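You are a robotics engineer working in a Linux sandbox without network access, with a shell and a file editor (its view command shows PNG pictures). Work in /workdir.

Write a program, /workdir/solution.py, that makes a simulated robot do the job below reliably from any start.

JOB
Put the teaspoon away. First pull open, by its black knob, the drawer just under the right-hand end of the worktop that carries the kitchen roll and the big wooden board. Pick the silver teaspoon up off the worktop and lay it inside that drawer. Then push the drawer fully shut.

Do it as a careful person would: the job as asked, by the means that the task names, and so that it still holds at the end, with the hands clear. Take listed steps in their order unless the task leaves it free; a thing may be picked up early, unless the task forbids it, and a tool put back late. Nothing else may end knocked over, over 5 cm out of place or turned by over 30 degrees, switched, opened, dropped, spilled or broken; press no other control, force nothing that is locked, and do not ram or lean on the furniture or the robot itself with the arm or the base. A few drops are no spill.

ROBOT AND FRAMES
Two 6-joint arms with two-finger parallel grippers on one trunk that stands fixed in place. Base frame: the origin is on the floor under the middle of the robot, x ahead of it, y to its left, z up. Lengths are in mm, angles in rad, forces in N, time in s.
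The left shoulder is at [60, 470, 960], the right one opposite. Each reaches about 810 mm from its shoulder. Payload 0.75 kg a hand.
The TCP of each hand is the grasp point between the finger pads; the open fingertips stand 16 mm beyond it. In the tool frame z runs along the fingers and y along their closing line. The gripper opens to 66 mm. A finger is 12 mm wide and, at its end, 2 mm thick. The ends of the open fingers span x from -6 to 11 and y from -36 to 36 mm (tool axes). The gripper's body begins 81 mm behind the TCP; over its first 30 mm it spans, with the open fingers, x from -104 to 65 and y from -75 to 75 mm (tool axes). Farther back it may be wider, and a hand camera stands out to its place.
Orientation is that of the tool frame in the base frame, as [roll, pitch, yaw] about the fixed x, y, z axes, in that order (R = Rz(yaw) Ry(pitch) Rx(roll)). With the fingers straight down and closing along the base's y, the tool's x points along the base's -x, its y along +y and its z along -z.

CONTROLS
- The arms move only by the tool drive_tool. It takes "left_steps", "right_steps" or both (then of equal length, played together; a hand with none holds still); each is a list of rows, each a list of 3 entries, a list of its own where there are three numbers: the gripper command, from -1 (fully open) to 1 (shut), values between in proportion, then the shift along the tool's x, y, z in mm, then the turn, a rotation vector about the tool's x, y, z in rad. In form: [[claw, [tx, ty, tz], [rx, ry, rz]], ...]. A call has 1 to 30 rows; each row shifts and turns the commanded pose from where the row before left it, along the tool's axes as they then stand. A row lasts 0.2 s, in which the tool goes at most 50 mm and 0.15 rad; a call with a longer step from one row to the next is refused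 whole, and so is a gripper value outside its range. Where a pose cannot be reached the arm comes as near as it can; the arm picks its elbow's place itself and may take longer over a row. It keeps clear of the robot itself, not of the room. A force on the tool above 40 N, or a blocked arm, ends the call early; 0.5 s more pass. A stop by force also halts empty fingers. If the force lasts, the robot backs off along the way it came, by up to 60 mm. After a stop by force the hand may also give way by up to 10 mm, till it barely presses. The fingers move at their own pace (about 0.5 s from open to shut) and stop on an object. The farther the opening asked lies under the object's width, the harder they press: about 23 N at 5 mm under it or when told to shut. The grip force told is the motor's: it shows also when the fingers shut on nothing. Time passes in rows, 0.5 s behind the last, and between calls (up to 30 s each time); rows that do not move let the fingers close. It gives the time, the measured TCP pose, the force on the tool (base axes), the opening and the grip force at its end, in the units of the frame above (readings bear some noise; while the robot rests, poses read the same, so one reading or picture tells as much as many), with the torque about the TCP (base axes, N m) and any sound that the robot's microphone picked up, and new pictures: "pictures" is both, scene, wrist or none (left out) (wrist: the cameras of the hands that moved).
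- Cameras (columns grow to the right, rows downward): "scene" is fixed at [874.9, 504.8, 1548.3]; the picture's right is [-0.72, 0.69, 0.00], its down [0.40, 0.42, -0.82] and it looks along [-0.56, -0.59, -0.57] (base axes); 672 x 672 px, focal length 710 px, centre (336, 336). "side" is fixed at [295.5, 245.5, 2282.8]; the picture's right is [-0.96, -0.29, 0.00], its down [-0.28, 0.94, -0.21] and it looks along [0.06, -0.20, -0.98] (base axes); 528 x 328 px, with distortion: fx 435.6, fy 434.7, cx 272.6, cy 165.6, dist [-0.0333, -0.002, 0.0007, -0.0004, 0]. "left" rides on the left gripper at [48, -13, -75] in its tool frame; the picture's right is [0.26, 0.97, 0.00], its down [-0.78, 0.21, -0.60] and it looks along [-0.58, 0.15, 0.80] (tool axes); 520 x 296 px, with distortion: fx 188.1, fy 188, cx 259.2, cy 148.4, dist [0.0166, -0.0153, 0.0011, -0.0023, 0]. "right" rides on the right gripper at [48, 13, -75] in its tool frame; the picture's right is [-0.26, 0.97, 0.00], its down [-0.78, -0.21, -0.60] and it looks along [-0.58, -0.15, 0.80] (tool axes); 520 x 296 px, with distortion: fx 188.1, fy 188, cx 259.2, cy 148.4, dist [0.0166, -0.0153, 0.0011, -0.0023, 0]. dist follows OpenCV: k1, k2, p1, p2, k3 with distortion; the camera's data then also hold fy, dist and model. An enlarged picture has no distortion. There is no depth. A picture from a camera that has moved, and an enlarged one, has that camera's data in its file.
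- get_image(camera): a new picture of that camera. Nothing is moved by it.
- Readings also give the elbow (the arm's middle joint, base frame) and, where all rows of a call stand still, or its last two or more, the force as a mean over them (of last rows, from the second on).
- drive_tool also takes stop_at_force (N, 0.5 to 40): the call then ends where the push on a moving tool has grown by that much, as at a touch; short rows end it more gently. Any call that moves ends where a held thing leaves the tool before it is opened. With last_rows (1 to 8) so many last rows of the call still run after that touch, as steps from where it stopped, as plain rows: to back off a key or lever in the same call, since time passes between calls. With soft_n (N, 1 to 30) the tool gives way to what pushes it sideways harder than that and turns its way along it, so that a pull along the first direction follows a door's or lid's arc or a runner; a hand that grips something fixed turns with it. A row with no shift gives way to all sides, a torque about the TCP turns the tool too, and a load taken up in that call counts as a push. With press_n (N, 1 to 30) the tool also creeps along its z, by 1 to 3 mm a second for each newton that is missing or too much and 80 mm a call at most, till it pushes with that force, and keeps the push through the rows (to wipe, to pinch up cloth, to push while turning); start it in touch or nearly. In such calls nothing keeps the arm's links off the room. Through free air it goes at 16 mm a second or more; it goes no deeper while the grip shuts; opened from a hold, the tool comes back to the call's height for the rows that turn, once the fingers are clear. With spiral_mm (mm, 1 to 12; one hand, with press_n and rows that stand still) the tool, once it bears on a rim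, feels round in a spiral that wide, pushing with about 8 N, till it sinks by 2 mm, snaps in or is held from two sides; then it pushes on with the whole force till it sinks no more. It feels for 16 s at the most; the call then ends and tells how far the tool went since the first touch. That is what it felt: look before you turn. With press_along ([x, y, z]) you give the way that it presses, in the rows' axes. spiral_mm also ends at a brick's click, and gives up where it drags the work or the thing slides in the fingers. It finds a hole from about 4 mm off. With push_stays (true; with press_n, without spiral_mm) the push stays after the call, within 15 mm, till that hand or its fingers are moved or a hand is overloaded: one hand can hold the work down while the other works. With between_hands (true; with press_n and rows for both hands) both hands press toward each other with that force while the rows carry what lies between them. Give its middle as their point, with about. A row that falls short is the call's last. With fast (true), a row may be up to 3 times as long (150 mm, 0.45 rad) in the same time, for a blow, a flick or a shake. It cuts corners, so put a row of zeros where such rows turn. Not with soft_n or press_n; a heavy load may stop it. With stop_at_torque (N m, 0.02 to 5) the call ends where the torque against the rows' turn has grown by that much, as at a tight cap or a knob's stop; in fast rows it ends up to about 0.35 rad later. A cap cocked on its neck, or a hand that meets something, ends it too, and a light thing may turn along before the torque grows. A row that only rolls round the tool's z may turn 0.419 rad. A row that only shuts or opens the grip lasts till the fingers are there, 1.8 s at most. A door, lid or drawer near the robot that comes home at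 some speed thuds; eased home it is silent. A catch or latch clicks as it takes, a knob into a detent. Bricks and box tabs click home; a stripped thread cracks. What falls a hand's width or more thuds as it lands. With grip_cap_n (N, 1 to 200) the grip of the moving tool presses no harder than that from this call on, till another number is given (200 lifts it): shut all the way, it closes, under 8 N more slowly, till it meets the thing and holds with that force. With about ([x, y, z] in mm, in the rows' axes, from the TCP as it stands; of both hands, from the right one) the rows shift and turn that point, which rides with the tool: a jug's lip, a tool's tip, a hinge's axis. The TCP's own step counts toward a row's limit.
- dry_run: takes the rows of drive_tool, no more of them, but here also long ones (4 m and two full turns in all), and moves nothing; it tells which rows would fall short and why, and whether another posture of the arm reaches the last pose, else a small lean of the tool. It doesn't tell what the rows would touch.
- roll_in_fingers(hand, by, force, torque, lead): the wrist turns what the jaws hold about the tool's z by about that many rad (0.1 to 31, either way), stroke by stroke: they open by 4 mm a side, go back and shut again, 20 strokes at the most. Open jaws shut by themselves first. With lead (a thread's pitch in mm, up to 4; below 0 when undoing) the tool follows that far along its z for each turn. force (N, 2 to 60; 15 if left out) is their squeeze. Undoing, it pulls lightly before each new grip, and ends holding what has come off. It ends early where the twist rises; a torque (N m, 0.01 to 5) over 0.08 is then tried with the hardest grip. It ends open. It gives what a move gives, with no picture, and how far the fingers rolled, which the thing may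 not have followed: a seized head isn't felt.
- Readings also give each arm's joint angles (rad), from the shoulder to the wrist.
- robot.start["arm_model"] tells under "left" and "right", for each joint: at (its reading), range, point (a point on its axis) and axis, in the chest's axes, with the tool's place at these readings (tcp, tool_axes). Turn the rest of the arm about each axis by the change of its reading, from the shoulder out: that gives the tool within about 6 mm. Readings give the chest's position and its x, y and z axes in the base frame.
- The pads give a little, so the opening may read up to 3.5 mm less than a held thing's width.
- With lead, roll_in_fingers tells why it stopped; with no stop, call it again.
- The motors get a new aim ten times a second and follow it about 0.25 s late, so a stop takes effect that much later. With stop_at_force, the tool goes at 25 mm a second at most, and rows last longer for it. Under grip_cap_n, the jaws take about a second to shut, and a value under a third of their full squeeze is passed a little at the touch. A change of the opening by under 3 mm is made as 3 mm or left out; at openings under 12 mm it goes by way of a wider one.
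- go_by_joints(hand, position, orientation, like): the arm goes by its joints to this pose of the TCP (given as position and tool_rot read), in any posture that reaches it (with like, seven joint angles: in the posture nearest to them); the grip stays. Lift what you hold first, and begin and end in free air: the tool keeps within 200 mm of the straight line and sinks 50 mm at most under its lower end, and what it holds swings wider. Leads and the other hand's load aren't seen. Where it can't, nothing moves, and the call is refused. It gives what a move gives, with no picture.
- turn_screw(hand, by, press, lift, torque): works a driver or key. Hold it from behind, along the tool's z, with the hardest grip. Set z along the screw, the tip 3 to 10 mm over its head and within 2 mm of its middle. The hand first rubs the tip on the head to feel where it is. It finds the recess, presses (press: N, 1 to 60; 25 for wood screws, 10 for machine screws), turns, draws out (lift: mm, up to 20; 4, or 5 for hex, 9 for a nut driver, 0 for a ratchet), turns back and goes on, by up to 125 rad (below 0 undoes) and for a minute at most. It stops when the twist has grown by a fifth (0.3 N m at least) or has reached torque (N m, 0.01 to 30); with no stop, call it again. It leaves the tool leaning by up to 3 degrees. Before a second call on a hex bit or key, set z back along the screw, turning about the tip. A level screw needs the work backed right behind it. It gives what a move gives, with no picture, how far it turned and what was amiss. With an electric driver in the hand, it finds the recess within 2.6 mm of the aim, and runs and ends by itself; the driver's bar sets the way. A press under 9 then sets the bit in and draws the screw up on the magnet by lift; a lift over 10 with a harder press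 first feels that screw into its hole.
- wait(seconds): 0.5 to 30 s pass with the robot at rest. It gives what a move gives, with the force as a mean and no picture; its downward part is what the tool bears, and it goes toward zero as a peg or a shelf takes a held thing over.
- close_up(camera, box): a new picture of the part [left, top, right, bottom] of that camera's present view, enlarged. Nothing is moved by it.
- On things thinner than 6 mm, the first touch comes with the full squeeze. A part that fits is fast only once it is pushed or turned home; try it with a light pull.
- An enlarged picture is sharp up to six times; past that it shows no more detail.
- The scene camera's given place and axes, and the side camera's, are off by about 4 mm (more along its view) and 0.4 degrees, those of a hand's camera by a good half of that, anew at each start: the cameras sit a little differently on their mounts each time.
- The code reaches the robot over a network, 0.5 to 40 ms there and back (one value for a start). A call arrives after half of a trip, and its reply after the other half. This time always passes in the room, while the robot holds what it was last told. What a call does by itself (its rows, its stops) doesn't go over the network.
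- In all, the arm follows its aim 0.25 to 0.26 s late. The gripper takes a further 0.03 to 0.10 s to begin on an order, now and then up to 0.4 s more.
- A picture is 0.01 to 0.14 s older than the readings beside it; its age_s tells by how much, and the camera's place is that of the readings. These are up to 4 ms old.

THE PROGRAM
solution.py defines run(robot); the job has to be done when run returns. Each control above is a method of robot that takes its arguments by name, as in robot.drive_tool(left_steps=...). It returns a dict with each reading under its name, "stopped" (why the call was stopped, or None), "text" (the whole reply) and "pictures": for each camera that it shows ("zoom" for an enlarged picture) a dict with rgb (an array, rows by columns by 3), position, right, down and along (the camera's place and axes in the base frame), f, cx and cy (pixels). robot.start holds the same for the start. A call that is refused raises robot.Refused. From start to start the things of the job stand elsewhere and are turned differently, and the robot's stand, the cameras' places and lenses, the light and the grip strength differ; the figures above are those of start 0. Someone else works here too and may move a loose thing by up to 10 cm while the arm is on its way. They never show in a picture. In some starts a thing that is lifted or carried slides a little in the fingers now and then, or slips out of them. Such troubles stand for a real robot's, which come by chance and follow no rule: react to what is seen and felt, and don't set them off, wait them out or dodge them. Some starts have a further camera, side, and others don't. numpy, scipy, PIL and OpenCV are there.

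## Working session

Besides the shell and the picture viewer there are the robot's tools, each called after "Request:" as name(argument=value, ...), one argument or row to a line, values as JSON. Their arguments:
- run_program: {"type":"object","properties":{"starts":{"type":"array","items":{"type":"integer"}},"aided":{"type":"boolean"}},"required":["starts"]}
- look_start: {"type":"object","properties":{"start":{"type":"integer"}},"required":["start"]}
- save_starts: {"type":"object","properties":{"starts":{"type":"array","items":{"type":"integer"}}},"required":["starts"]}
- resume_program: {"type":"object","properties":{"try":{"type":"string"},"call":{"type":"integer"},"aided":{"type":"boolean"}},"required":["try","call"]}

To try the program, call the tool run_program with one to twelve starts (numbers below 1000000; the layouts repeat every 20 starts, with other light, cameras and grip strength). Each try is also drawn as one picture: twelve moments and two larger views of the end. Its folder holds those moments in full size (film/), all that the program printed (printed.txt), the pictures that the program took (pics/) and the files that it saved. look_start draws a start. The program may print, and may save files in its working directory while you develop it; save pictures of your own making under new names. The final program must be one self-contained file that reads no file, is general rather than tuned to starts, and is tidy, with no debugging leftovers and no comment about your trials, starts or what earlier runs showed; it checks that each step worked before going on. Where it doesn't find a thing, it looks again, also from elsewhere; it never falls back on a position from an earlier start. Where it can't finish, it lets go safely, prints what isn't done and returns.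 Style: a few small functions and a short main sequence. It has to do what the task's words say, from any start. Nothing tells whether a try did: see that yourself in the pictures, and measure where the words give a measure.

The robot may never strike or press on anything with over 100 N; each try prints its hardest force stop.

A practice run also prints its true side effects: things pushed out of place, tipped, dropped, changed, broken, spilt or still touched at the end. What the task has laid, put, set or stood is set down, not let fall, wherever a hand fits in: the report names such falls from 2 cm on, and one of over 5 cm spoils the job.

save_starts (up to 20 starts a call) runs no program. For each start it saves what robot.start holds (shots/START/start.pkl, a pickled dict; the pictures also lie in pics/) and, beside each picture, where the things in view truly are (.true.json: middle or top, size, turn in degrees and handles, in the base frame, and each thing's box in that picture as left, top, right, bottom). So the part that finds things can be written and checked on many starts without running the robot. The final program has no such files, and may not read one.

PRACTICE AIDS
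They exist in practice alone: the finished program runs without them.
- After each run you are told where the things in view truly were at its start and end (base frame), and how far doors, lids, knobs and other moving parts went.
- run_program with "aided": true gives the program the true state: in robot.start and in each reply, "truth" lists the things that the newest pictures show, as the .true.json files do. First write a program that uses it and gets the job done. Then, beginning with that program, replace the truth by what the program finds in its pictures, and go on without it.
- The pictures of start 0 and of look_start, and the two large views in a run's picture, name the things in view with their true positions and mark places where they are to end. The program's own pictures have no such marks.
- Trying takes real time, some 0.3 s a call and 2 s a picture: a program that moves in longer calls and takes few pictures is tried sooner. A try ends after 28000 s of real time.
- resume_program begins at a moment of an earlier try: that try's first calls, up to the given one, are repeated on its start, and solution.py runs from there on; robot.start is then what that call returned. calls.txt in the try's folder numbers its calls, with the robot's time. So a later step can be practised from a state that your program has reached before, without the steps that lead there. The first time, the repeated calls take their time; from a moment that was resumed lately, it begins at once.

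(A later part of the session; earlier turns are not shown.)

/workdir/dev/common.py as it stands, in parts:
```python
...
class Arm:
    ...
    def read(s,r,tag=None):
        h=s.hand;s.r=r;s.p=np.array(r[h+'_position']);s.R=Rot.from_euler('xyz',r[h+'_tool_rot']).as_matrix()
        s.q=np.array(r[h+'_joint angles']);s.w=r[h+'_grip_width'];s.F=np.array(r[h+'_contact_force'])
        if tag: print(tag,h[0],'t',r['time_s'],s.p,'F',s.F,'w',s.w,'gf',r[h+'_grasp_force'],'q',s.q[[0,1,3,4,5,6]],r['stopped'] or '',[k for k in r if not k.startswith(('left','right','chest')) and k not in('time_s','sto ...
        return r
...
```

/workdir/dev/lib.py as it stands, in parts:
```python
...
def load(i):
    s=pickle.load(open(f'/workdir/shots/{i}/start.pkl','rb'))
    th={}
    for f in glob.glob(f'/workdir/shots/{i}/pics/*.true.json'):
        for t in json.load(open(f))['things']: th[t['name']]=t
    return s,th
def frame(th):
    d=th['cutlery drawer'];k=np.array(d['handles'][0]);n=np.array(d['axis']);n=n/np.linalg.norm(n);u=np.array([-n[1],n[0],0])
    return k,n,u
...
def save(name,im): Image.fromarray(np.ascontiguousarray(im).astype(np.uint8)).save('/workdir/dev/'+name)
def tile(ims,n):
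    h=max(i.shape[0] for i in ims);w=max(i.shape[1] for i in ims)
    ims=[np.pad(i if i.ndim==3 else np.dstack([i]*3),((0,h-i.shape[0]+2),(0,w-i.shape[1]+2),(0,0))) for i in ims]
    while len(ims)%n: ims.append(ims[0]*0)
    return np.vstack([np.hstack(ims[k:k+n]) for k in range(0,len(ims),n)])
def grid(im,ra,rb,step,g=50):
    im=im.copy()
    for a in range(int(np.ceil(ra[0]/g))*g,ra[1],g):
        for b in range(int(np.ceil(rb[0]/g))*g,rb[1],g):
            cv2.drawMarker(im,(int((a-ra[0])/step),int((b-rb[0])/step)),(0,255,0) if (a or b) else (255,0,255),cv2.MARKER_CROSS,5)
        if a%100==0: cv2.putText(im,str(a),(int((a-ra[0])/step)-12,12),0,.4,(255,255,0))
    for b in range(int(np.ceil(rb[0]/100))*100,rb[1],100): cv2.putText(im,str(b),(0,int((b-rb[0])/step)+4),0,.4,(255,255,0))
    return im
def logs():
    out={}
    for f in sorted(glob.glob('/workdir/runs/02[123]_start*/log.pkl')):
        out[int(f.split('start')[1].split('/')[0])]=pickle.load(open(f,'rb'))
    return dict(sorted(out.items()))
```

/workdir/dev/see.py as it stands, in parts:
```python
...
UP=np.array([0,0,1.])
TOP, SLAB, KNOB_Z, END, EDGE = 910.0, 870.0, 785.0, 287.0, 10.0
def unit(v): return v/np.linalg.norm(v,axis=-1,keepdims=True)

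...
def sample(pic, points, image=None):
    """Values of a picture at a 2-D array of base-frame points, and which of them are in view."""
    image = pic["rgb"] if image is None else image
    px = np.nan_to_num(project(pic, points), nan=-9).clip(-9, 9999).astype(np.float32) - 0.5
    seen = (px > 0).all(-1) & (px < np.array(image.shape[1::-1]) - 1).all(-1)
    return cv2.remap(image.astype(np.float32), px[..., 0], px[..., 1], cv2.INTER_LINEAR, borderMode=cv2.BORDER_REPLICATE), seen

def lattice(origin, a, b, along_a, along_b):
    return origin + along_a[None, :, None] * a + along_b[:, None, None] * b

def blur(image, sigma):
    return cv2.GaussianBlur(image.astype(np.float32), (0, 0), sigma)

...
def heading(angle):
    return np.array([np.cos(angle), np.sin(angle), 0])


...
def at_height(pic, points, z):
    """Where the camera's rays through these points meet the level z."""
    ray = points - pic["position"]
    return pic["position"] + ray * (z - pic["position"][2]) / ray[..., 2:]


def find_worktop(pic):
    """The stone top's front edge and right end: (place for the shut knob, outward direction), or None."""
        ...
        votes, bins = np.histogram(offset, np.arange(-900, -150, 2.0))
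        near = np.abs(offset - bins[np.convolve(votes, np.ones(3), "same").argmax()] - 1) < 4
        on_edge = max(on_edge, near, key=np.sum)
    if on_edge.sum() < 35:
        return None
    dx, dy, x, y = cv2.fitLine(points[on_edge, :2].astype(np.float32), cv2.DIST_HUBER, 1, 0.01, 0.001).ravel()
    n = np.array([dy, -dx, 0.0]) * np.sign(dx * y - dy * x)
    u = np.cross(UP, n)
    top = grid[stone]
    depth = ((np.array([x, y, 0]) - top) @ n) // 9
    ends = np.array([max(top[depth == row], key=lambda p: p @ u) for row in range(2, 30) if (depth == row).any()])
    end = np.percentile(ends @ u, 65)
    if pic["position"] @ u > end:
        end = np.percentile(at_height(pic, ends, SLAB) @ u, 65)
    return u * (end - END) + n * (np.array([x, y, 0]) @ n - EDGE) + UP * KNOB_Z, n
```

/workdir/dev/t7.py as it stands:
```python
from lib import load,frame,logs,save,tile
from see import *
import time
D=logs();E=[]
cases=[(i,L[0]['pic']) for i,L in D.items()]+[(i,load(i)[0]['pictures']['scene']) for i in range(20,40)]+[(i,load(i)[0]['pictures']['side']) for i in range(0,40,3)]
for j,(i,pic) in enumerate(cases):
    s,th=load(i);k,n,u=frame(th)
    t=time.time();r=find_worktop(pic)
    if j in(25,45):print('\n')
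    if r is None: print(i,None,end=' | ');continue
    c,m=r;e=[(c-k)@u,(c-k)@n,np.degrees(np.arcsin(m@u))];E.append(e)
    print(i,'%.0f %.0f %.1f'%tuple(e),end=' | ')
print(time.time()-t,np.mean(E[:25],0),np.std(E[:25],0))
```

```bash
cd /workdir/dev; python - <<'E'
s=open('see.py').read()
i=s.index("    top = grid[stone]")
s=s[:i]+'''    front = n * (np.array([x, y, 0]) @ n)
    top = grid[stone]
    depth = ((front - top) @ n) // 9
    rough = np.percentile([(top[depth == row] @ u).max() for row in range(2, 30) if (depth == row).any()], 70)
    across = rough + np.arange(-55, 55, 1.0)
    level = TOP - 3 if pic["position"] @ u < rough else SLAB
    rgb, seen = sample(pic, lattice(front + UP * level, u, n, across, np.arange(-330, -10, 2.0)))
    change = np.linalg.norm(np.gradient(cv2.GaussianBlur(np.log(rgb + 15), (0, 0), 0.8, sigmaY=4), axis=1), axis=-1)
    end = across[(np.sqrt(change.clip(0, 0.15)) * seen).sum(0).argmax()]
    return front + u * (end - END) - n * EDGE + UP * KNOB_Z, n
'''
open('see.py','w').write(s)
E
python t7.py
```

```text
0 10 -2 -0.0 | 1 11 -12 0.3 | 2 -10 -19 0.2 | 3 -14 2 0.2 | 4 -3 -0 0.4 | 5 14 -1 -0.3 | 6 4 -11 -0.0 | 7 17 -3 -0.0 | 8 8 8 -0.5 | 9 -0 -3 0.8 | 10 -6 6 -0.1 | 11 6 -12 -0.0 | 12 5 -13 0.3 | 13 12 -13 -0.0 | 14 7 -12 0.4 | 15 -14 -9 -0.0 | 16 -1 -0 -0.3 | 17 -8 -5 0.1 | 18 3 0 0.6 | 19 4 -11 -0.0 | 20 5 -2 -0.0 | 21 -17 4 -0.7 | 26 5 -11 -0.0 | 27 -4 -7 0.0 | 29 10 -13 0.6 | 

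20 5 -2 -0.0 | 21 -18 3 -0.6 | 22 -16 4 -0.3 | 23 -5 -3 0.3 | 24 5 -3 0.0 | 25 1 -13 0.4 | 26 5 -11 -0.0 | 27 -4 -7 0.1 | 28 16 -6 -0.0 | 29 11 -14 0.6 | 30 -8 -7 -0.0 | 31 4 -8 -0.5 | 32 -93 -1 0.4 | 33 0 -8 0.0 | 34 6 3 -0.0 | 35 6 -8 -0.0 | 36 -18 4 0.0 | 37 -4 -8 -0.0 | 38 -11 9 0.0 | 39 3 -10 0.3 | 

0 -3 3 -0.1 | 3 -0 -3 -0.0 | 6 -4 5 -0.0 | 9 -2 -1 0.4 | 12 -2 -7 0.3 | 15 1 -4 -0.0 | 18 -1 -6 0.0 | 21 -3 -2 0.4 | 24 4 1 0.3 | 27 -2 -2 0.2 | 30 -4 -3 -0.1 | 33 -4 3 -0.0 | 36 -1 2 -0.1 | 39 -1 4 0.3 | 0.10678958892822266 [ 1.7  -5.62  0.08] [9.12 6.9  0.32]
```

```bash
cd /workdir/dev; cat > t8.py <<'E'
from lib import load,frame,logs,save,tile
from see import *
D=logs();ims=[]
for i,L in D.items():
    s,th=load(i);sp=th['teaspoon'];c=np.array(sp['centre']);a=heading(np.radians(sp['yaw']));b=np.cross(UP,a)
    z=[e for e in L if e['tag']=='spoon'][0]['pic'];v=unit(c-z['position'])
    if i in(1,4,18,15,6,9,29,5):
        print(i,(v@a/-v[2]).round(2),(v@b/-v[2]).round(2))
        im=sample(z,lattice(c,a,b,np.arange(-95,95,.25),np.arange(35,-35,-.25)))[0].astype(np.uint8)
        for x in range(-90,91,10):
            for y in range(-30,31,10): cv2.circle(im,(int((x+95)*4),int((35-y)*4)),1,(0,255,0) if x or y else (255,0,0),-1)
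        ims.append(im)
save('a.png',tile(ims,2))
E
python t8.py
```

```text
1 0.74 0.2
4 -1.48 -0.04
5 0.68 -0.28
6 -0.81 0.97
9 0.31 1.51
15 -0.44 0.67
18 -0.89 -1.2
29 0.63 1.07
```

View /workdir/dev/a.png

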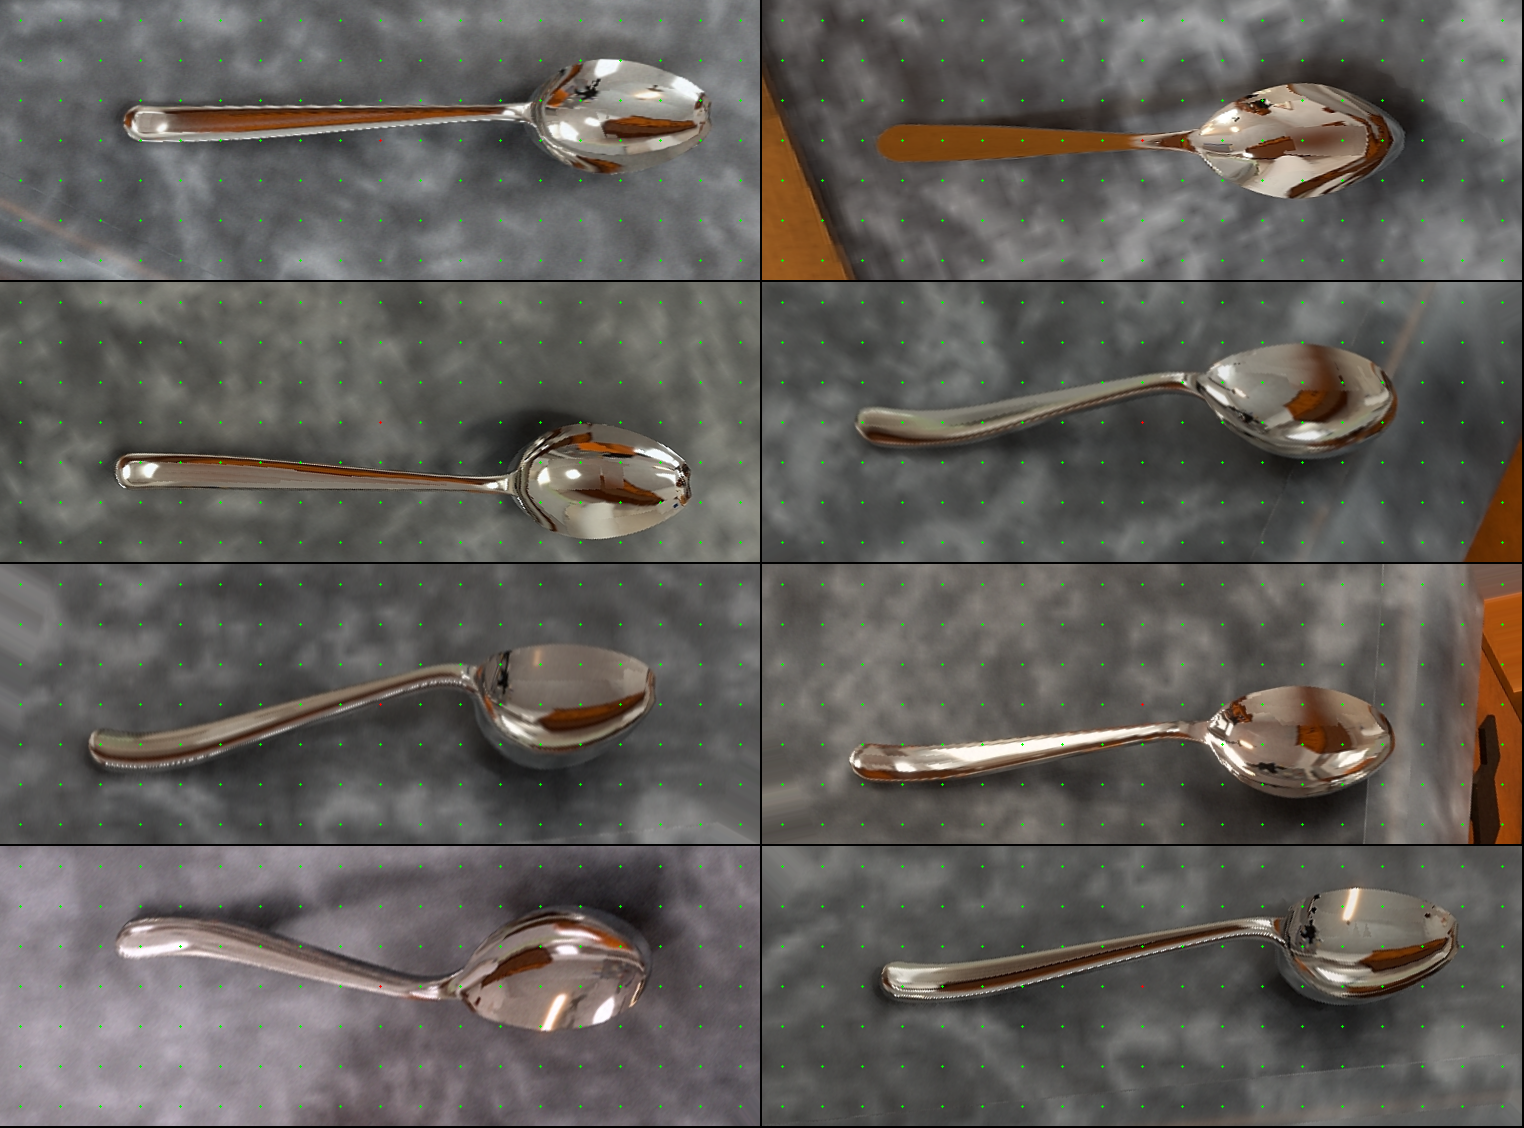

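```bash
cd /workdir/dev; cat >> see.py <<'E'


def spoon_parts():
    """Points of the handle and of the bowl in the spoon's own frame, each with the bare strip around it."""
    x = np.arange(-68, 20, 2.0)
    z = np.interp(x, [-70, -62, -50, -10, 10, 24], [2.5, 1.5, 2.5, 10, 13, 13])
    half = np.interp(x, [-70, -30, 20], [4.3, 3.5, 1.5])
    turn = np.linspace(-2.6, 2.6, 40)
    strip = lambda offsets: np.vstack([np.c_[x, y, z] for y in offsets])
    ring = lambda a, b: np.c_[46.5 + a * np.cos(turn), b * np.sin(turn), 10 + 0 * turn]
    end = np.array([[-80, y, 2] for y in np.linspace(-4, 4, 12)])
    return [(strip([-half, 0 * half, half]), np.vstack([strip([-half - 6, half + 6]), end])),
            (np.vstack([ring(23, 14), ring(20, 11), ring(13, 7)]), ring(31, 22))]


def crispness(pic):
    """The finest detail of an enlarged picture; the stone has none, polished metal has much."""
    light = np.log(pic["rgb"].astype(np.float32) + 25)
    fine = blur(np.linalg.norm(blur(light, 0.9) - blur(light, 1.7), axis=-1), 1.5)
    return (np.log(fine / np.median(fine) + 1e-3) / np.log(5)).clip(0, 1)


def find_spoon(pic, middle, reach, level=TOP, turns=np.radians(np.arange(0, 360, 4)), allowed=None):
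    """The best match for the spoon lying at this level within reach of middle: (score, middle, yaw)."""
    step = 1.5
    span = np.arange(-reach - 100, reach + 100, step)
    grid = lattice(np.array([*middle[:2], level]), heading(0), heading(np.pi / 2), span, span)
    crisp, seen = sample(pic, grid, crispness(pic))
    crisp *= seen
    inside = np.linalg.norm((grid - middle)[..., :2], axis=-1) < reach
    if allowed:
        inside &= allowed(grid)
    best = (-1, middle, 0)
    for yaw in turns:
        axes = np.array([heading(yaw), heading(yaw + np.pi / 2), UP])
        scores = []
        for part in spoon_parts():
            kernel = np.zeros((141, 141), np.float32)
            for sign, points in zip((1, -1), part):
                flat = at_height(pic, np.array([*middle[:2], level]) + points @ axes, level) - middle
                cols, rows = (flat[:, :2] / step + 70).round().astype(int).clip(0, 140).T
                np.add.at(kernel, (rows, cols), sign / len(points))
            scores.append(cv2.filter2D(crisp, -1, kernel, borderType=cv2.BORDER_CONSTANT).clip(0))
        score = np.sqrt(scores[0] * scores[1]) * inside
        at = np.unravel_index(score.argmax(), score.shape)
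        best = max(best, (score[at], grid[at], yaw), key=lambda found: found[0])
    return best
E
cat > t9.py <<'E'
from lib import load,frame,logs,save,tile
from see import *
import time
D=logs();ims=[]
for i,L in D.items():
    s,th=load(i);k,n,u=frame(th);sp=th['teaspoon'];c=np.array(sp['centre'])
    kk,nn=find_worktop(L[0]['pic'])
    tiles=[e['pic'] for e in L if e['tag']=='tile'];out=[]
    t=time.time()
    for pic in tiles:
        mid=at_height(pic,pic['position']+pic['along']+pic['right']*(pic['rgb'].shape[1]/2-pic['cx'])/pic['f']+pic['down']*(pic['rgb'].shape[0]/2-pic['cy'])/pic['f'],TOP)
        sc,p,yaw=find_spoon(pic,mid,170);out.append((sc,p,yaw))
    sc,p,yaw=max(out,key=lambda o:o[0])
    false=[round(float(o[0]),2) for o in out if np.linalg.norm(o[1]-c)>40]
    z=[e for e in L if e['tag']=='spoon'][0]['pic'];s2,p2,y2=find_spoon(z,p,30,turns=yaw+np.radians(np.arange(-10,10.1,2)))
    print(i,'%.2f %.2f'%(sc,s2),'err u,n %.0f %.0f'%((p2-c)@u,(p2-c)@n),'top %.0f %.0f'%((kk-k)@u,(kk-k)@n),'yaw %.0f'%((np.degrees(y2)-sp['yaw']+180)%360-180),max(false+[0]),'%.1fs'%(time.time()-t))
E
python t9.py
```

```text
0 0.75 0.77 err u,n 6 3 top 10 -2 yaw 0 0.37 8.9s
1 0.87 0.82 err u,n 7 -9 top 11 -12 yaw 1 0.43 5.6s
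2 0.82 0.75 err u,n -11 -14 top -10 -19 yaw 0 0.43 5.4s
3 0.72 0.73 err u,n -12 10 top -14 2 yaw 0 0.54 5.5s
4 0.56 0.64 err u,n 0 -1 top -3 -0 yaw 1 0.55 5.4s
5 0.84 0.78 err u,n 14 3 top 14 -1 yaw -1 0.42 8.4s
6 0.79 0.76 err u,n 1 -6 top 4 -11 yaw 0 0.47 8.2s
7 0.66 0.71 err u,n 9 -2 top 17 -3 yaw 2 0.35 8.6s
8 0.78 0.79 err u,n 6 12 top 8 8 yaw 0 0.36 8.6s
9 0.70 0.73 err u,n -4 4 top -0 -3 yaw 2 0.39 8.8s
10 0.87 0.82 err u,n -4 8 top -6 6 yaw -1 0.44 8.9s
11 0.74 0.79 err u,n 4 -7 top 6 -12 yaw 1 0 8.6s
12 0.77 0.74 err u,n -2 -13 top 5 -13 yaw -1 0.42 8.6s
13 0.75 0.70 err u,n 9 -8 top 12 -13 yaw 0 0.4 8.6s
14 0.83 0.77 err u,n 3 -10 top 7 -12 yaw 0 0.47 8.4s
15 0.85 0.78 err u,n -13 -5 top -14 -9 yaw 1 0.48 8.7s
16 0.83 0.81 err u,n 2 6 top -1 -0 yaw 0 0.44 8.7s
17 0.70 0.70 err u,n -6 2 top -8 -5 yaw -1 0.37 8.5s
18 0.73 0.75 err u,n -3 8 top 3 0 yaw 1 0.32 8.7s
19 0.85 0.79 err u,n 0 -6 top 4 -11 yaw 0 0.42 7.5s
20 0.76 0.75 err u,n 3 5 top 5 -2 yaw -2 0.42 6.5s
21 0.84 0.83 err u,n -13 12 top -17 4 yaw -1 0.5 5.9s
26 0.79 0.75 err u,n -1 -5 top 5 -11 yaw 0 0.52 6.8s
27 0.81 0.78 err u,n -4 -1 top -4 -7 yaw 0 0.46 5.9s
29 0.85 0.82 err u,n 4 -6 top 10 -13 yaw 0 0.41 6.7s
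```

```bash
cd /workdir/dev; ls -la; echo; cat kin.py; echo ------; cat common.py
```

```text
total 9996
drwxr-xr-x 2 agent agent    4096 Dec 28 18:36 .
drwxr-xr-x 7 agent agent    4096 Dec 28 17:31 ..
-rw-r--r-- 1 agent agent 1852179 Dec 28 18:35 a.png
-rw-r--r-- 1 agent agent 2767244 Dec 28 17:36 a0.png
-rw-r--r-- 1 agent agent 3102974 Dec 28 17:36 a6.png
-rw-r--r-- 1 agent agent 2375928 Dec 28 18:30 b.png
-rw-r--r-- 1 agent agent    2861 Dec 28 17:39 common.py
-rw-r--r-- 1 agent agent    1604 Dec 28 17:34 e1.py
-rw-r--r-- 1 agent agent    2020 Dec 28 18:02 e10.py
-rw-r--r-- 1 agent agent    2270 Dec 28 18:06 e11.py
-rw-r--r-- 1 agent agent    2215 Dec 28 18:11 e12.py
-rw-r--r-- 1 agent agent    2269 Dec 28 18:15 e13.py
-rw-r--r-- 1 agent agent    2312 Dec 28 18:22 e14.py
-rw-r--r-- 1 agent agent    1037 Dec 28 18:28 e15.py
-rw-r--r-- 1 agent agent    1210 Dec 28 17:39 e2.py
-rw-r--r-- 1 agent agent    1617 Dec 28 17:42 e3.py
-rw-r--r-- 1 agent agent    1913 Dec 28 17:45 e4.py
-rw-r--r-- 1 agent agent    1763 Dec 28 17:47 e5.py
-rw-r--r-- 1 agent agent    2024 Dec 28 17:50 e6.py
-rw-r--r-- 1 agent agent    2123 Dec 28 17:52 e7.py
-rw-r--r-- 1 agent agent    1255 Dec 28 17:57 e8.py
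-rw-r--r-- 1 agent agent    2141 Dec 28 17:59 e9.py
-rw-r--r-- 1 agent agent    1701 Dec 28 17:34 kin.py
-rw-r--r-- 1 agent agent    2884 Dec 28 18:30 lib.py
-rw-r--r-- 1 agent agent    7114 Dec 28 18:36 see.py
-rw-r--r-- 1 agent agent    1486 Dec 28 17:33 t1.py
-rw-r--r-- 1 agent agent    1683 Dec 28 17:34 t2.py
-rw-r--r-- 1 agent agent     713 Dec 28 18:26 t3.py
-rw-r--r-- 1 agent agent     388 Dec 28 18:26 t4.py
-rw-r--r-- 1 agent agent     410 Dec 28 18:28 t5.py
-rw-r--r-- 1 agent agent     389 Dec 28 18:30 t6.py
-rw-r--r-- 1 agent agent     613 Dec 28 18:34 t7.py
-rw-r--r-- 1 agent agent     685 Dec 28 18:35 t8.py
-rw-r--r-- 1 agent agent     995 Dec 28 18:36 t9.py

import numpy as np
from scipy.spatial.transform import Rotation as Rot
UP=np.array([0,0,1.])
SIDE={'left':-1,'right':1}
UPPER,FORE,HAND,CRANK=305.9,300.,200.,.1974
LOW=np.array([-3.05,-1.81,.2,-3.05,-1.83,-3.05]);HIGH=np.array([3.05,1.22,3.1,3.05,2.19,3.05])
def unit(v): return v/np.linalg.norm(v,axis=-1,keepdims=True)
def dot(a,b): return (a*b).sum(-1)
def ik(hand,p,R,bend=1):
    sh=np.array([60,-470*SIDE[hand],960.])
    y,z=R[...,1],R[...,2]
    w=p-HAND*z-sh
    d=np.linalg.norm(w,axis=-1);q1=np.arctan2(w[...,1],w[...,0])
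    a1=np.arccos(w[...,2]/d)-np.arccos(np.clip((UPPER**2+d*d-FORE**2)/(2*UPPER*d),-1,1))
    a2=a1+np.arccos(np.clip((d*d-UPPER**2-FORE**2)/(2*UPPER*FORE),-1,1))
    out=np.stack([np.cos(q1),np.sin(q1),0*q1],-1);l=np.cross(UP,out)
    f=np.sin(a2)[...,None]*out+np.cos(a2)[...,None]*UP;g=np.cross(l,f)
    q6=bend*np.arccos(np.clip(dot(z,f),-1,1));q5=np.arctan2(bend*dot(z,l),bend*dot(z,g))
    l2=np.cos(q5)[...,None]*l-np.sin(q5)[...,None]*g
    q7=np.arctan2(dot(y,np.cross(z,l2)),dot(y,l2))
    s=SIDE[hand]
    return np.stack([s*q1,a1-CRANK,a2-a1+CRANK,s*q5,q6,s*q7],-1),d,sh+w,f
def box_points(lo,hi,n):
    return np.stack(np.meshgrid(*[np.linspace(a,b,k) for a,b,k in zip(lo,hi,n)]),-1).reshape(-1,3)
BODY=np.vstack([box_points((-24,-56,-58),(28,56,-46),(2,5,2)),box_points((-24,-75,-100),(28,75,-72),(2,7,2)),box_points((-104,-23,-150),(-55,23,-100),(3,2,3)),box_points((45,-22,-90),(64,22,-66),(2,2,2)),box_points((-26,-28,-220),(30,28,-100),(2,2,5))])
def gap(P,boxes):
    lo,hi=np.array(boxes,float).transpose(1,0,2)
    e=np.maximum(lo-P[...,None,:],P[...,None,:]-hi)
    return (np.linalg.norm(np.maximum(e,0),axis=-1)+np.minimum(e.max(-1),0)).min(-1)
------
import pickle
LOG=[]
class Arm:
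    def __init__(s,robot,hand):
        s.robot,s.hand,s.claw=robot,hand,-1.;s.read(robot.start)
    def read(s,r,tag=None):
        h=s.hand;s.r=r;s.p=np.array(r[h+'_position']);s.R=Rot.from_euler('xyz',r[h+'_tool_rot']).as_matrix()
        s.q=np.array(r[h+'_joint angles']);s.w=r[h+'_grip_width'];s.F=np.array(r[h+'_contact_force'])
        if tag: print(tag,h[0],'t',r['time_s'],s.p,'F',s.F,'w',s.w,'gf',r[h+'_grasp_force'],'q',s.q[[0,1,3,4,5,6]],r['stopped'] or '',[k for k in r if not k.startswith(('left','right','chest')) and k not in('time_s','stopped','text','truth','pictures')] or '')
        return r
    def move(s,p,R=None,width=None,step=25,tag='move',**kw):
        if width is not None: s.claw=1-width/33
        R=s.R if R is None else R
        turn=Rot.from_matrix(s.R.T@R).as_rotvec();d=np.asarray(p)-s.p
        n=int(min(30,max(1,np.ceil(np.linalg.norm(d)/step),np.ceil(np.linalg.norm(turn)/.1))))
        rows=[[s.claw,((s.R@Rot.from_rotvec(turn*i/n).as_matrix()).T@d/n).tolist(),(turn/n).tolist()] for i in range(n)]
        return s.read(s.robot.drive_tool(**{s.hand+'_steps':rows},**kw),tag)
    def grip(s,width,**kw):
        return s.move(s.p,width=width,tag='grip',**kw)
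    def go(s,p,R,q=None):
        kw={} if q is None else {'like':np.insert(q,2,0).tolist()}
        return s.read(s.robot.go_by_joints(hand=s.hand,position=np.asarray(p,float).tolist(),orientation=Rot.from_matrix(R).as_euler('xyz').tolist(),**kw),None)
def project(p,P):
    d=np.asarray(P,float)-np.asarray(p['position'])
    z=d@np.asarray(p['along'])
    return np.stack([p['cx']+p['f']*(d@np.asarray(p['right']))/z,p['cy']+p.get('fy',p['f'])*(d@np.asarray(p['down']))/z],-1)
def zoom(robot,cam,P,half,tag='',arm=None):
    p=robot.start['pictures'][cam] if cam in('scene','side') else dict(robot.start['pictures'][cam])
    if cam in SIDE:
        R0=Rot.from_euler('xyz',robot.start[cam+'_tool_rot']).as_matrix();M=arm.R@R0.T
        p['position']=arm.p+M@(p['position']-np.array(robot.start[cam+'_position']))
        for k in('right','down','along'):p[k]=M@p[k]
    c=project(p,P);h=half*p['f']/((P-p['position'])@p['along']);H,W=p['rgb'].shape[:2]
    box=np.clip([c[0]-h,c[1]-h,c[0]+h,c[1]+h],0,[W,H,W,H]).round().astype(int).tolist()
    try: r=robot.close_up(camera=cam,box=box)
    except robot.Refused as e: print('zoom refused',box,e);return
    LOG.append(dict(tag=tag,cam=cam,pic=r['pictures']['zoom'],truth=r.get('truth'),p=arm and arm.p,R=arm and arm.R))
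def snap(robot,cam,tag='',arm=None):
    r=robot.get_image(camera=cam)
    LOG.append(dict(tag=tag,cam=cam,pic=r['pictures'][cam],truth=r.get('truth'),p=arm and arm.p,R=arm and arm.R));return r
DOWN=np.diag([-1.,1,-1])
np.set_printoptions(precision=2,suppress=True,linewidth=200)
def thing(r,name): return [t for t in r['truth'] if t['name']==name][0]
```

```bash
cd /workdir/dev; cat see.py; echo ------; cat lib.py
```

```text
import cv2
import numpy as np
UP=np.array([0,0,1.])
TOP, SLAB, KNOB_Z, END, EDGE = 910.0, 870.0, 785.0, 287.0, 10.0
def unit(v): return v/np.linalg.norm(v,axis=-1,keepdims=True)

def project(pic, points):
    """Pixel coordinates of base-frame points (NaN behind the camera)."""
    d = np.asarray(points, float) - pic["position"]
    depth = d @ pic["along"]
    depth = np.where(depth > 1, depth, np.nan)
    x, y = d @ pic["right"] / depth, d @ pic["down"] / depth
    if pic.get("dist") is not None:
        k1, k2, p1, p2, k3 = pic["dist"]
        r2 = np.minimum(x * x + y * y, 3)
        gain = 1 + r2 * (k1 + r2 * (k2 + r2 * k3))
        x, y = x * gain + 2 * p1 * x * y + p2 * (r2 + 2 * x * x), y * gain + 2 * p2 * x * y + p1 * (r2 + 2 * y * y)
    return np.stack([pic["cx"] + pic["f"] * x, pic["cy"] + pic.get("fy", pic["f"]) * y], -1)

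def sample(pic, points, image=None):
    """Values of a picture at a 2-D array of base-frame points, and which of them are in view."""
    image = pic["rgb"] if image is None else image
    px = np.nan_to_num(project(pic, points), nan=-9).clip(-9, 9999).astype(np.float32) - 0.5
    seen = (px > 0).all(-1) & (px < np.array(image.shape[1::-1]) - 1).all(-1)
    return cv2.remap(image.astype(np.float32), px[..., 0], px[..., 1], cv2.INTER_LINEAR, borderMode=cv2.BORDER_REPLICATE), seen

def lattice(origin, a, b, along_a, along_b):
    return origin + along_a[None, :, None] * a + along_b[:, None, None] * b

def blur(image, sigma):
    return cv2.GaussianBlur(image.astype(np.float32), (0, 0), sigma)

def warmth(rgb):
    return (rgb[..., 0] - rgb[..., 2]) / (rgb[..., 0] + rgb[..., 2] + 20)

def speckle(rgb):
    """How strongly a picture varies in every direction at once: high on the stone, low on plain things and edges."""
    gy, gx = np.gradient(blur(np.log(rgb.mean(-1) + 15), 1))
    xx, yy, xy = blur(gx * gx, 2), blur(gy * gy, 2), blur(gx * gy, 2)
    weak, strong = (np.sqrt(np.abs(xx + yy + sign * np.hypot(xx - yy, 2 * xy))) for sign in (-1, 1))
    return weak - 0.15 * strong


def heading(angle):
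    return np.array([np.cos(angle), np.sin(angle), 0])


def disc(size):
    return cv2.getStructuringElement(cv2.MORPH_ELLIPSE, (size, size))


def at_height(pic, points, z):
    """Where the camera's rays through these points meet the level z."""
    ray = points - pic["position"]
    return pic["position"] + ray * (z - pic["position"][2]) / ray[..., 2:]


def find_worktop(pic):
    """The stone top's front edge and right end: (place for the shut knob, outward direction), or None."""
    grid = lattice(UP * TOP, heading(0), heading(np.pi / 2), np.arange(200, 1200, 3.0), np.arange(-1000, 800, 3.0))
    rgb, seen = sample(pic, grid)
    warm = warmth(rgb)
    stone = blur(((speckle(rgb) - 0.003) / 0.005).clip(0, 1) * (warm < 0.22) * seen, 2) > 0.5
    count, labels, stats, _ = cv2.connectedComponentsWithStats(cv2.morphologyEx(np.uint8(stone), cv2.MORPH_OPEN, disc(15)))
    if count < 2 or stats[1:, -1].max() < 2500:
        return None
    stone = labels == 1 + stats[1:, -1].argmax()
    wood = np.uint8(blur(warm, 0.7) > 0.3)
    rim = (wood > cv2.erode(wood, disc(3))) & (cv2.dilate(np.uint8(stone), disc(13)) > 0) & seen
    gy, gx = np.gradient(blur(wood, 2))
    points, facing = at_height(pic, grid[rim], SLAB), np.arctan2(gy, gx)[rim]
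    on_edge = np.zeros(len(points), bool)
    for angle in np.radians(np.arange(90, 270, 0.5)):
        offset = np.where(np.cos(facing - angle) > 0.9, points @ heading(angle), np.nan)
        votes, bins = np.histogram(offset, np.arange(-900, -150, 2.0))
        near = np.abs(offset - bins[np.convolve(votes, np.ones(3), "same").argmax()] - 1) < 4
        on_edge = max(on_edge, near, key=np.sum)
    if on_edge.sum() < 35:
        return None
    dx, dy, x, y = cv2.fitLine(points[on_edge, :2].astype(np.float32), cv2.DIST_HUBER, 1, 0.01, 0.001).ravel()
    n = np.array([dy, -dx, 0.0]) * np.sign(dx * y - dy * x)
    u = np.cross(UP, n)
    front = n * (np.array([x, y, 0]) @ n)
    top = grid[stone]
    depth = ((front - top) @ n) // 9
    rough = np.percentile([(top[depth == row] @ u).max() for row in range(2, 30) if (depth == row).any()], 70)
    across = rough + np.arange(-55, 55, 1.0)
    level = TOP - 3 if pic["position"] @ u < rough else SLAB
    rgb, seen = sample(pic, lattice(front + UP * level, u, n, across, np.arange(-330, -10, 2.0)))
    change = np.linalg.norm(np.gradient(cv2.GaussianBlur(np.log(rgb + 15), (0, 0), 0.8, sigmaY=4), axis=1), axis=-1)
    end = across[(np.sqrt(change.clip(0, 0.15)) * seen).sum(0).argmax()]
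    return front + u * (end - END) - n * EDGE + UP * KNOB_Z, n


def spoon_parts():
    """Points of the handle and of the bowl in the spoon's own frame, each with the bare strip around it."""
    x = np.arange(-68, 20, 2.0)
    z = np.interp(x, [-70, -62, -50, -10, 10, 24], [2.5, 1.5, 2.5, 10, 13, 13])
    half = np.interp(x, [-70, -30, 20], [4.3, 3.5, 1.5])
    turn = np.linspace(-2.6, 2.6, 40)
    strip = lambda offsets: np.vstack([np.c_[x, y, z] for y in offsets])
    ring = lambda a, b: np.c_[46.5 + a * np.cos(turn), b * np.sin(turn), 10 + 0 * turn]
    end = np.array([[-80, y, 2] for y in np.linspace(-4, 4, 12)])
    return [(strip([-half, 0 * half, half]), np.vstack([strip([-half - 6, half + 6]), end])),
            (np.vstack([ring(23, 14), ring(20, 11), ring(13, 7)]), ring(31, 22))]


def crispness(pic):
    """The finest detail of an enlarged picture; the stone has none, polished metal has much."""
    light = np.log(pic["rgb"].astype(np.float32) + 25)
    fine = blur(np.linalg.norm(blur(light, 0.9) - blur(light, 1.7), axis=-1), 1.5)
    return (np.log(fine / np.median(fine) + 1e-3) / np.log(5)).clip(0, 1)


def find_spoon(pic, middle, reach, level=TOP, turns=np.radians(np.arange(0, 360, 4)), allowed=None):
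    """The best match for the spoon lying at this level within reach of middle: (score, middle, yaw)."""
    step = 1.5
    span = np.arange(-reach - 100, reach + 100, step)
    grid = lattice(np.array([*middle[:2], level]), heading(0), heading(np.pi / 2), span, span)
    crisp, seen = sample(pic, grid, crispness(pic))
    crisp *= seen
    inside = np.linalg.norm((grid - middle)[..., :2], axis=-1) < reach
    if allowed:
        inside &= allowed(grid)
    best = (-1, middle, 0)
    for yaw in turns:
        axes = np.array([heading(yaw), heading(yaw + np.pi / 2), UP])
        scores = []
        for part in spoon_parts():
            kernel = np.zeros((141, 141), np.float32)
            for sign, points in zip((1, -1), part):
                flat = at_height(pic, np.array([*middle[:2], level]) + points @ axes, level) - middle
                cols, rows = (flat[:, :2] / step + 70).round().astype(int).clip(0, 140).T
                np.add.at(kernel, (rows, cols), sign / len(points))
            scores.append(cv2.filter2D(crisp, -1, kernel, borderType=cv2.BORDER_CONSTANT).clip(0))
        score = np.sqrt(scores[0] * scores[1]) * inside
        at = np.unravel_index(score.argmax(), score.shape)
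        best = max(best, (score[at], grid[at], yaw), key=lambda found: found[0])
    return best
------
import pickle,json,glob,numpy as np,cv2
from PIL import Image
np.set_printoptions(precision=2,suppress=True,linewidth=200)
def load(i):
    s=pickle.load(open(f'/workdir/shots/{i}/start.pkl','rb'))
    th={}
    for f in glob.glob(f'/workdir/shots/{i}/pics/*.true.json'):
        for t in json.load(open(f))['things']: th[t['name']]=t
    return s,th
def frame(th):
    d=th['cutlery drawer'];k=np.array(d['handles'][0]);n=np.array(d['axis']);n=n/np.linalg.norm(n);u=np.array([-n[1],n[0],0])
    return k,n,u
def project(p,P):
    d=np.asarray(P,float)-np.asarray(p['position'])
    z=d@np.asarray(p['along']);x=d@np.asarray(p['right'])/z;y=d@np.asarray(p['down'])/z
    if p.get('dist') is not None:
        k1,k2,p1,p2,k3=p['dist'];r2=x*x+y*y;g=1+k1*r2+k2*r2**2+k3*r2**3
        x,y=x*g+2*p1*x*y+p2*(r2+2*x*x),y*g+p1*(r2+2*y*y)+2*p2*x*y
    return np.stack([p['cx']+p['f']*x,p['cy']+p.get('fy',p['f'])*y],-1)
def ray(p,uv):
    uv=np.asarray(uv,float)
    K=np.array([[p['f'],0,p['cx']],[0,p.get('fy',p['f']),p['cy']],[0,0,1]])
    xy=cv2.undistortPoints(uv.reshape(-1,1,2),K,np.asarray(p.get('dist',np.zeros(5)),float)).reshape(uv.shape)
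    d=xy[...,:1]*np.asarray(p['right'])+xy[...,1:]*np.asarray(p['down'])+np.asarray(p['along'])
    return d/np.linalg.norm(d,axis=-1,keepdims=True)
def tri(ps,uvs):
    A=np.zeros((3,3));b=np.zeros(3)
    for p,uv in zip(ps,uvs):
        d=ray(p,uv);M=np.eye(3)-np.outer(d,d);A+=M;b+=M@np.asarray(p['position'])
    return np.linalg.solve(A,b)
def ortho(p,o,a,b,ra,rb,step=1.):
    A,B=np.meshgrid(np.arange(ra[0],ra[1],step),np.arange(rb[0],rb[1],step))
    uv=project(p,o+A[...,None]*a+B[...,None]*b).astype(np.float32)
    return cv2.remap(p['rgb'],uv[...,0]-.5,uv[...,1]-.5,cv2.INTER_LINEAR)
def save(name,im): Image.fromarray(np.ascontiguousarray(im).astype(np.uint8)).save('/workdir/dev/'+name)
def tile(ims,n):
    h=max(i.shape[0] for i in ims);w=max(i.shape[1] for i in ims)
    ims=[np.pad(i if i.ndim==3 else np.dstack([i]*3),((0,h-i.shape[0]+2),(0,w-i.shape[1]+2),(0,0))) for i in ims]
    while len(ims)%n: ims.append(ims[0]*0)
    return np.vstack([np.hstack(ims[k:k+n]) for k in range(0,len(ims),n)])
def grid(im,ra,rb,step,g=50):
    im=im.copy()
    for a in range(int(np.ceil(ra[0]/g))*g,ra[1],g):
        for b in range(int(np.ceil(rb[0]/g))*g,rb[1],g):
            cv2.drawMarker(im,(int((a-ra[0])/step),int((b-rb[0])/step)),(0,255,0) if (a or b) else (255,0,255),cv2.MARKER_CROSS,5)
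        if a%100==0: cv2.putText(im,str(a),(int((a-ra[0])/step)-12,12),0,.4,(255,255,0))
    for b in range(int(np.ceil(rb[0]/100))*100,rb[1],100): cv2.putText(im,str(b),(0,int((b-rb[0])/step)+4),0,.4,(255,255,0))
    return im
def logs():
    out={}
    for f in sorted(glob.glob('/workdir/runs/02[123]_start*/log.pkl')):
        out[int(f.split('start')[1].split('/')[0])]=pickle.load(open(f,'rb'))
    return dict(sorted(out.items()))
```

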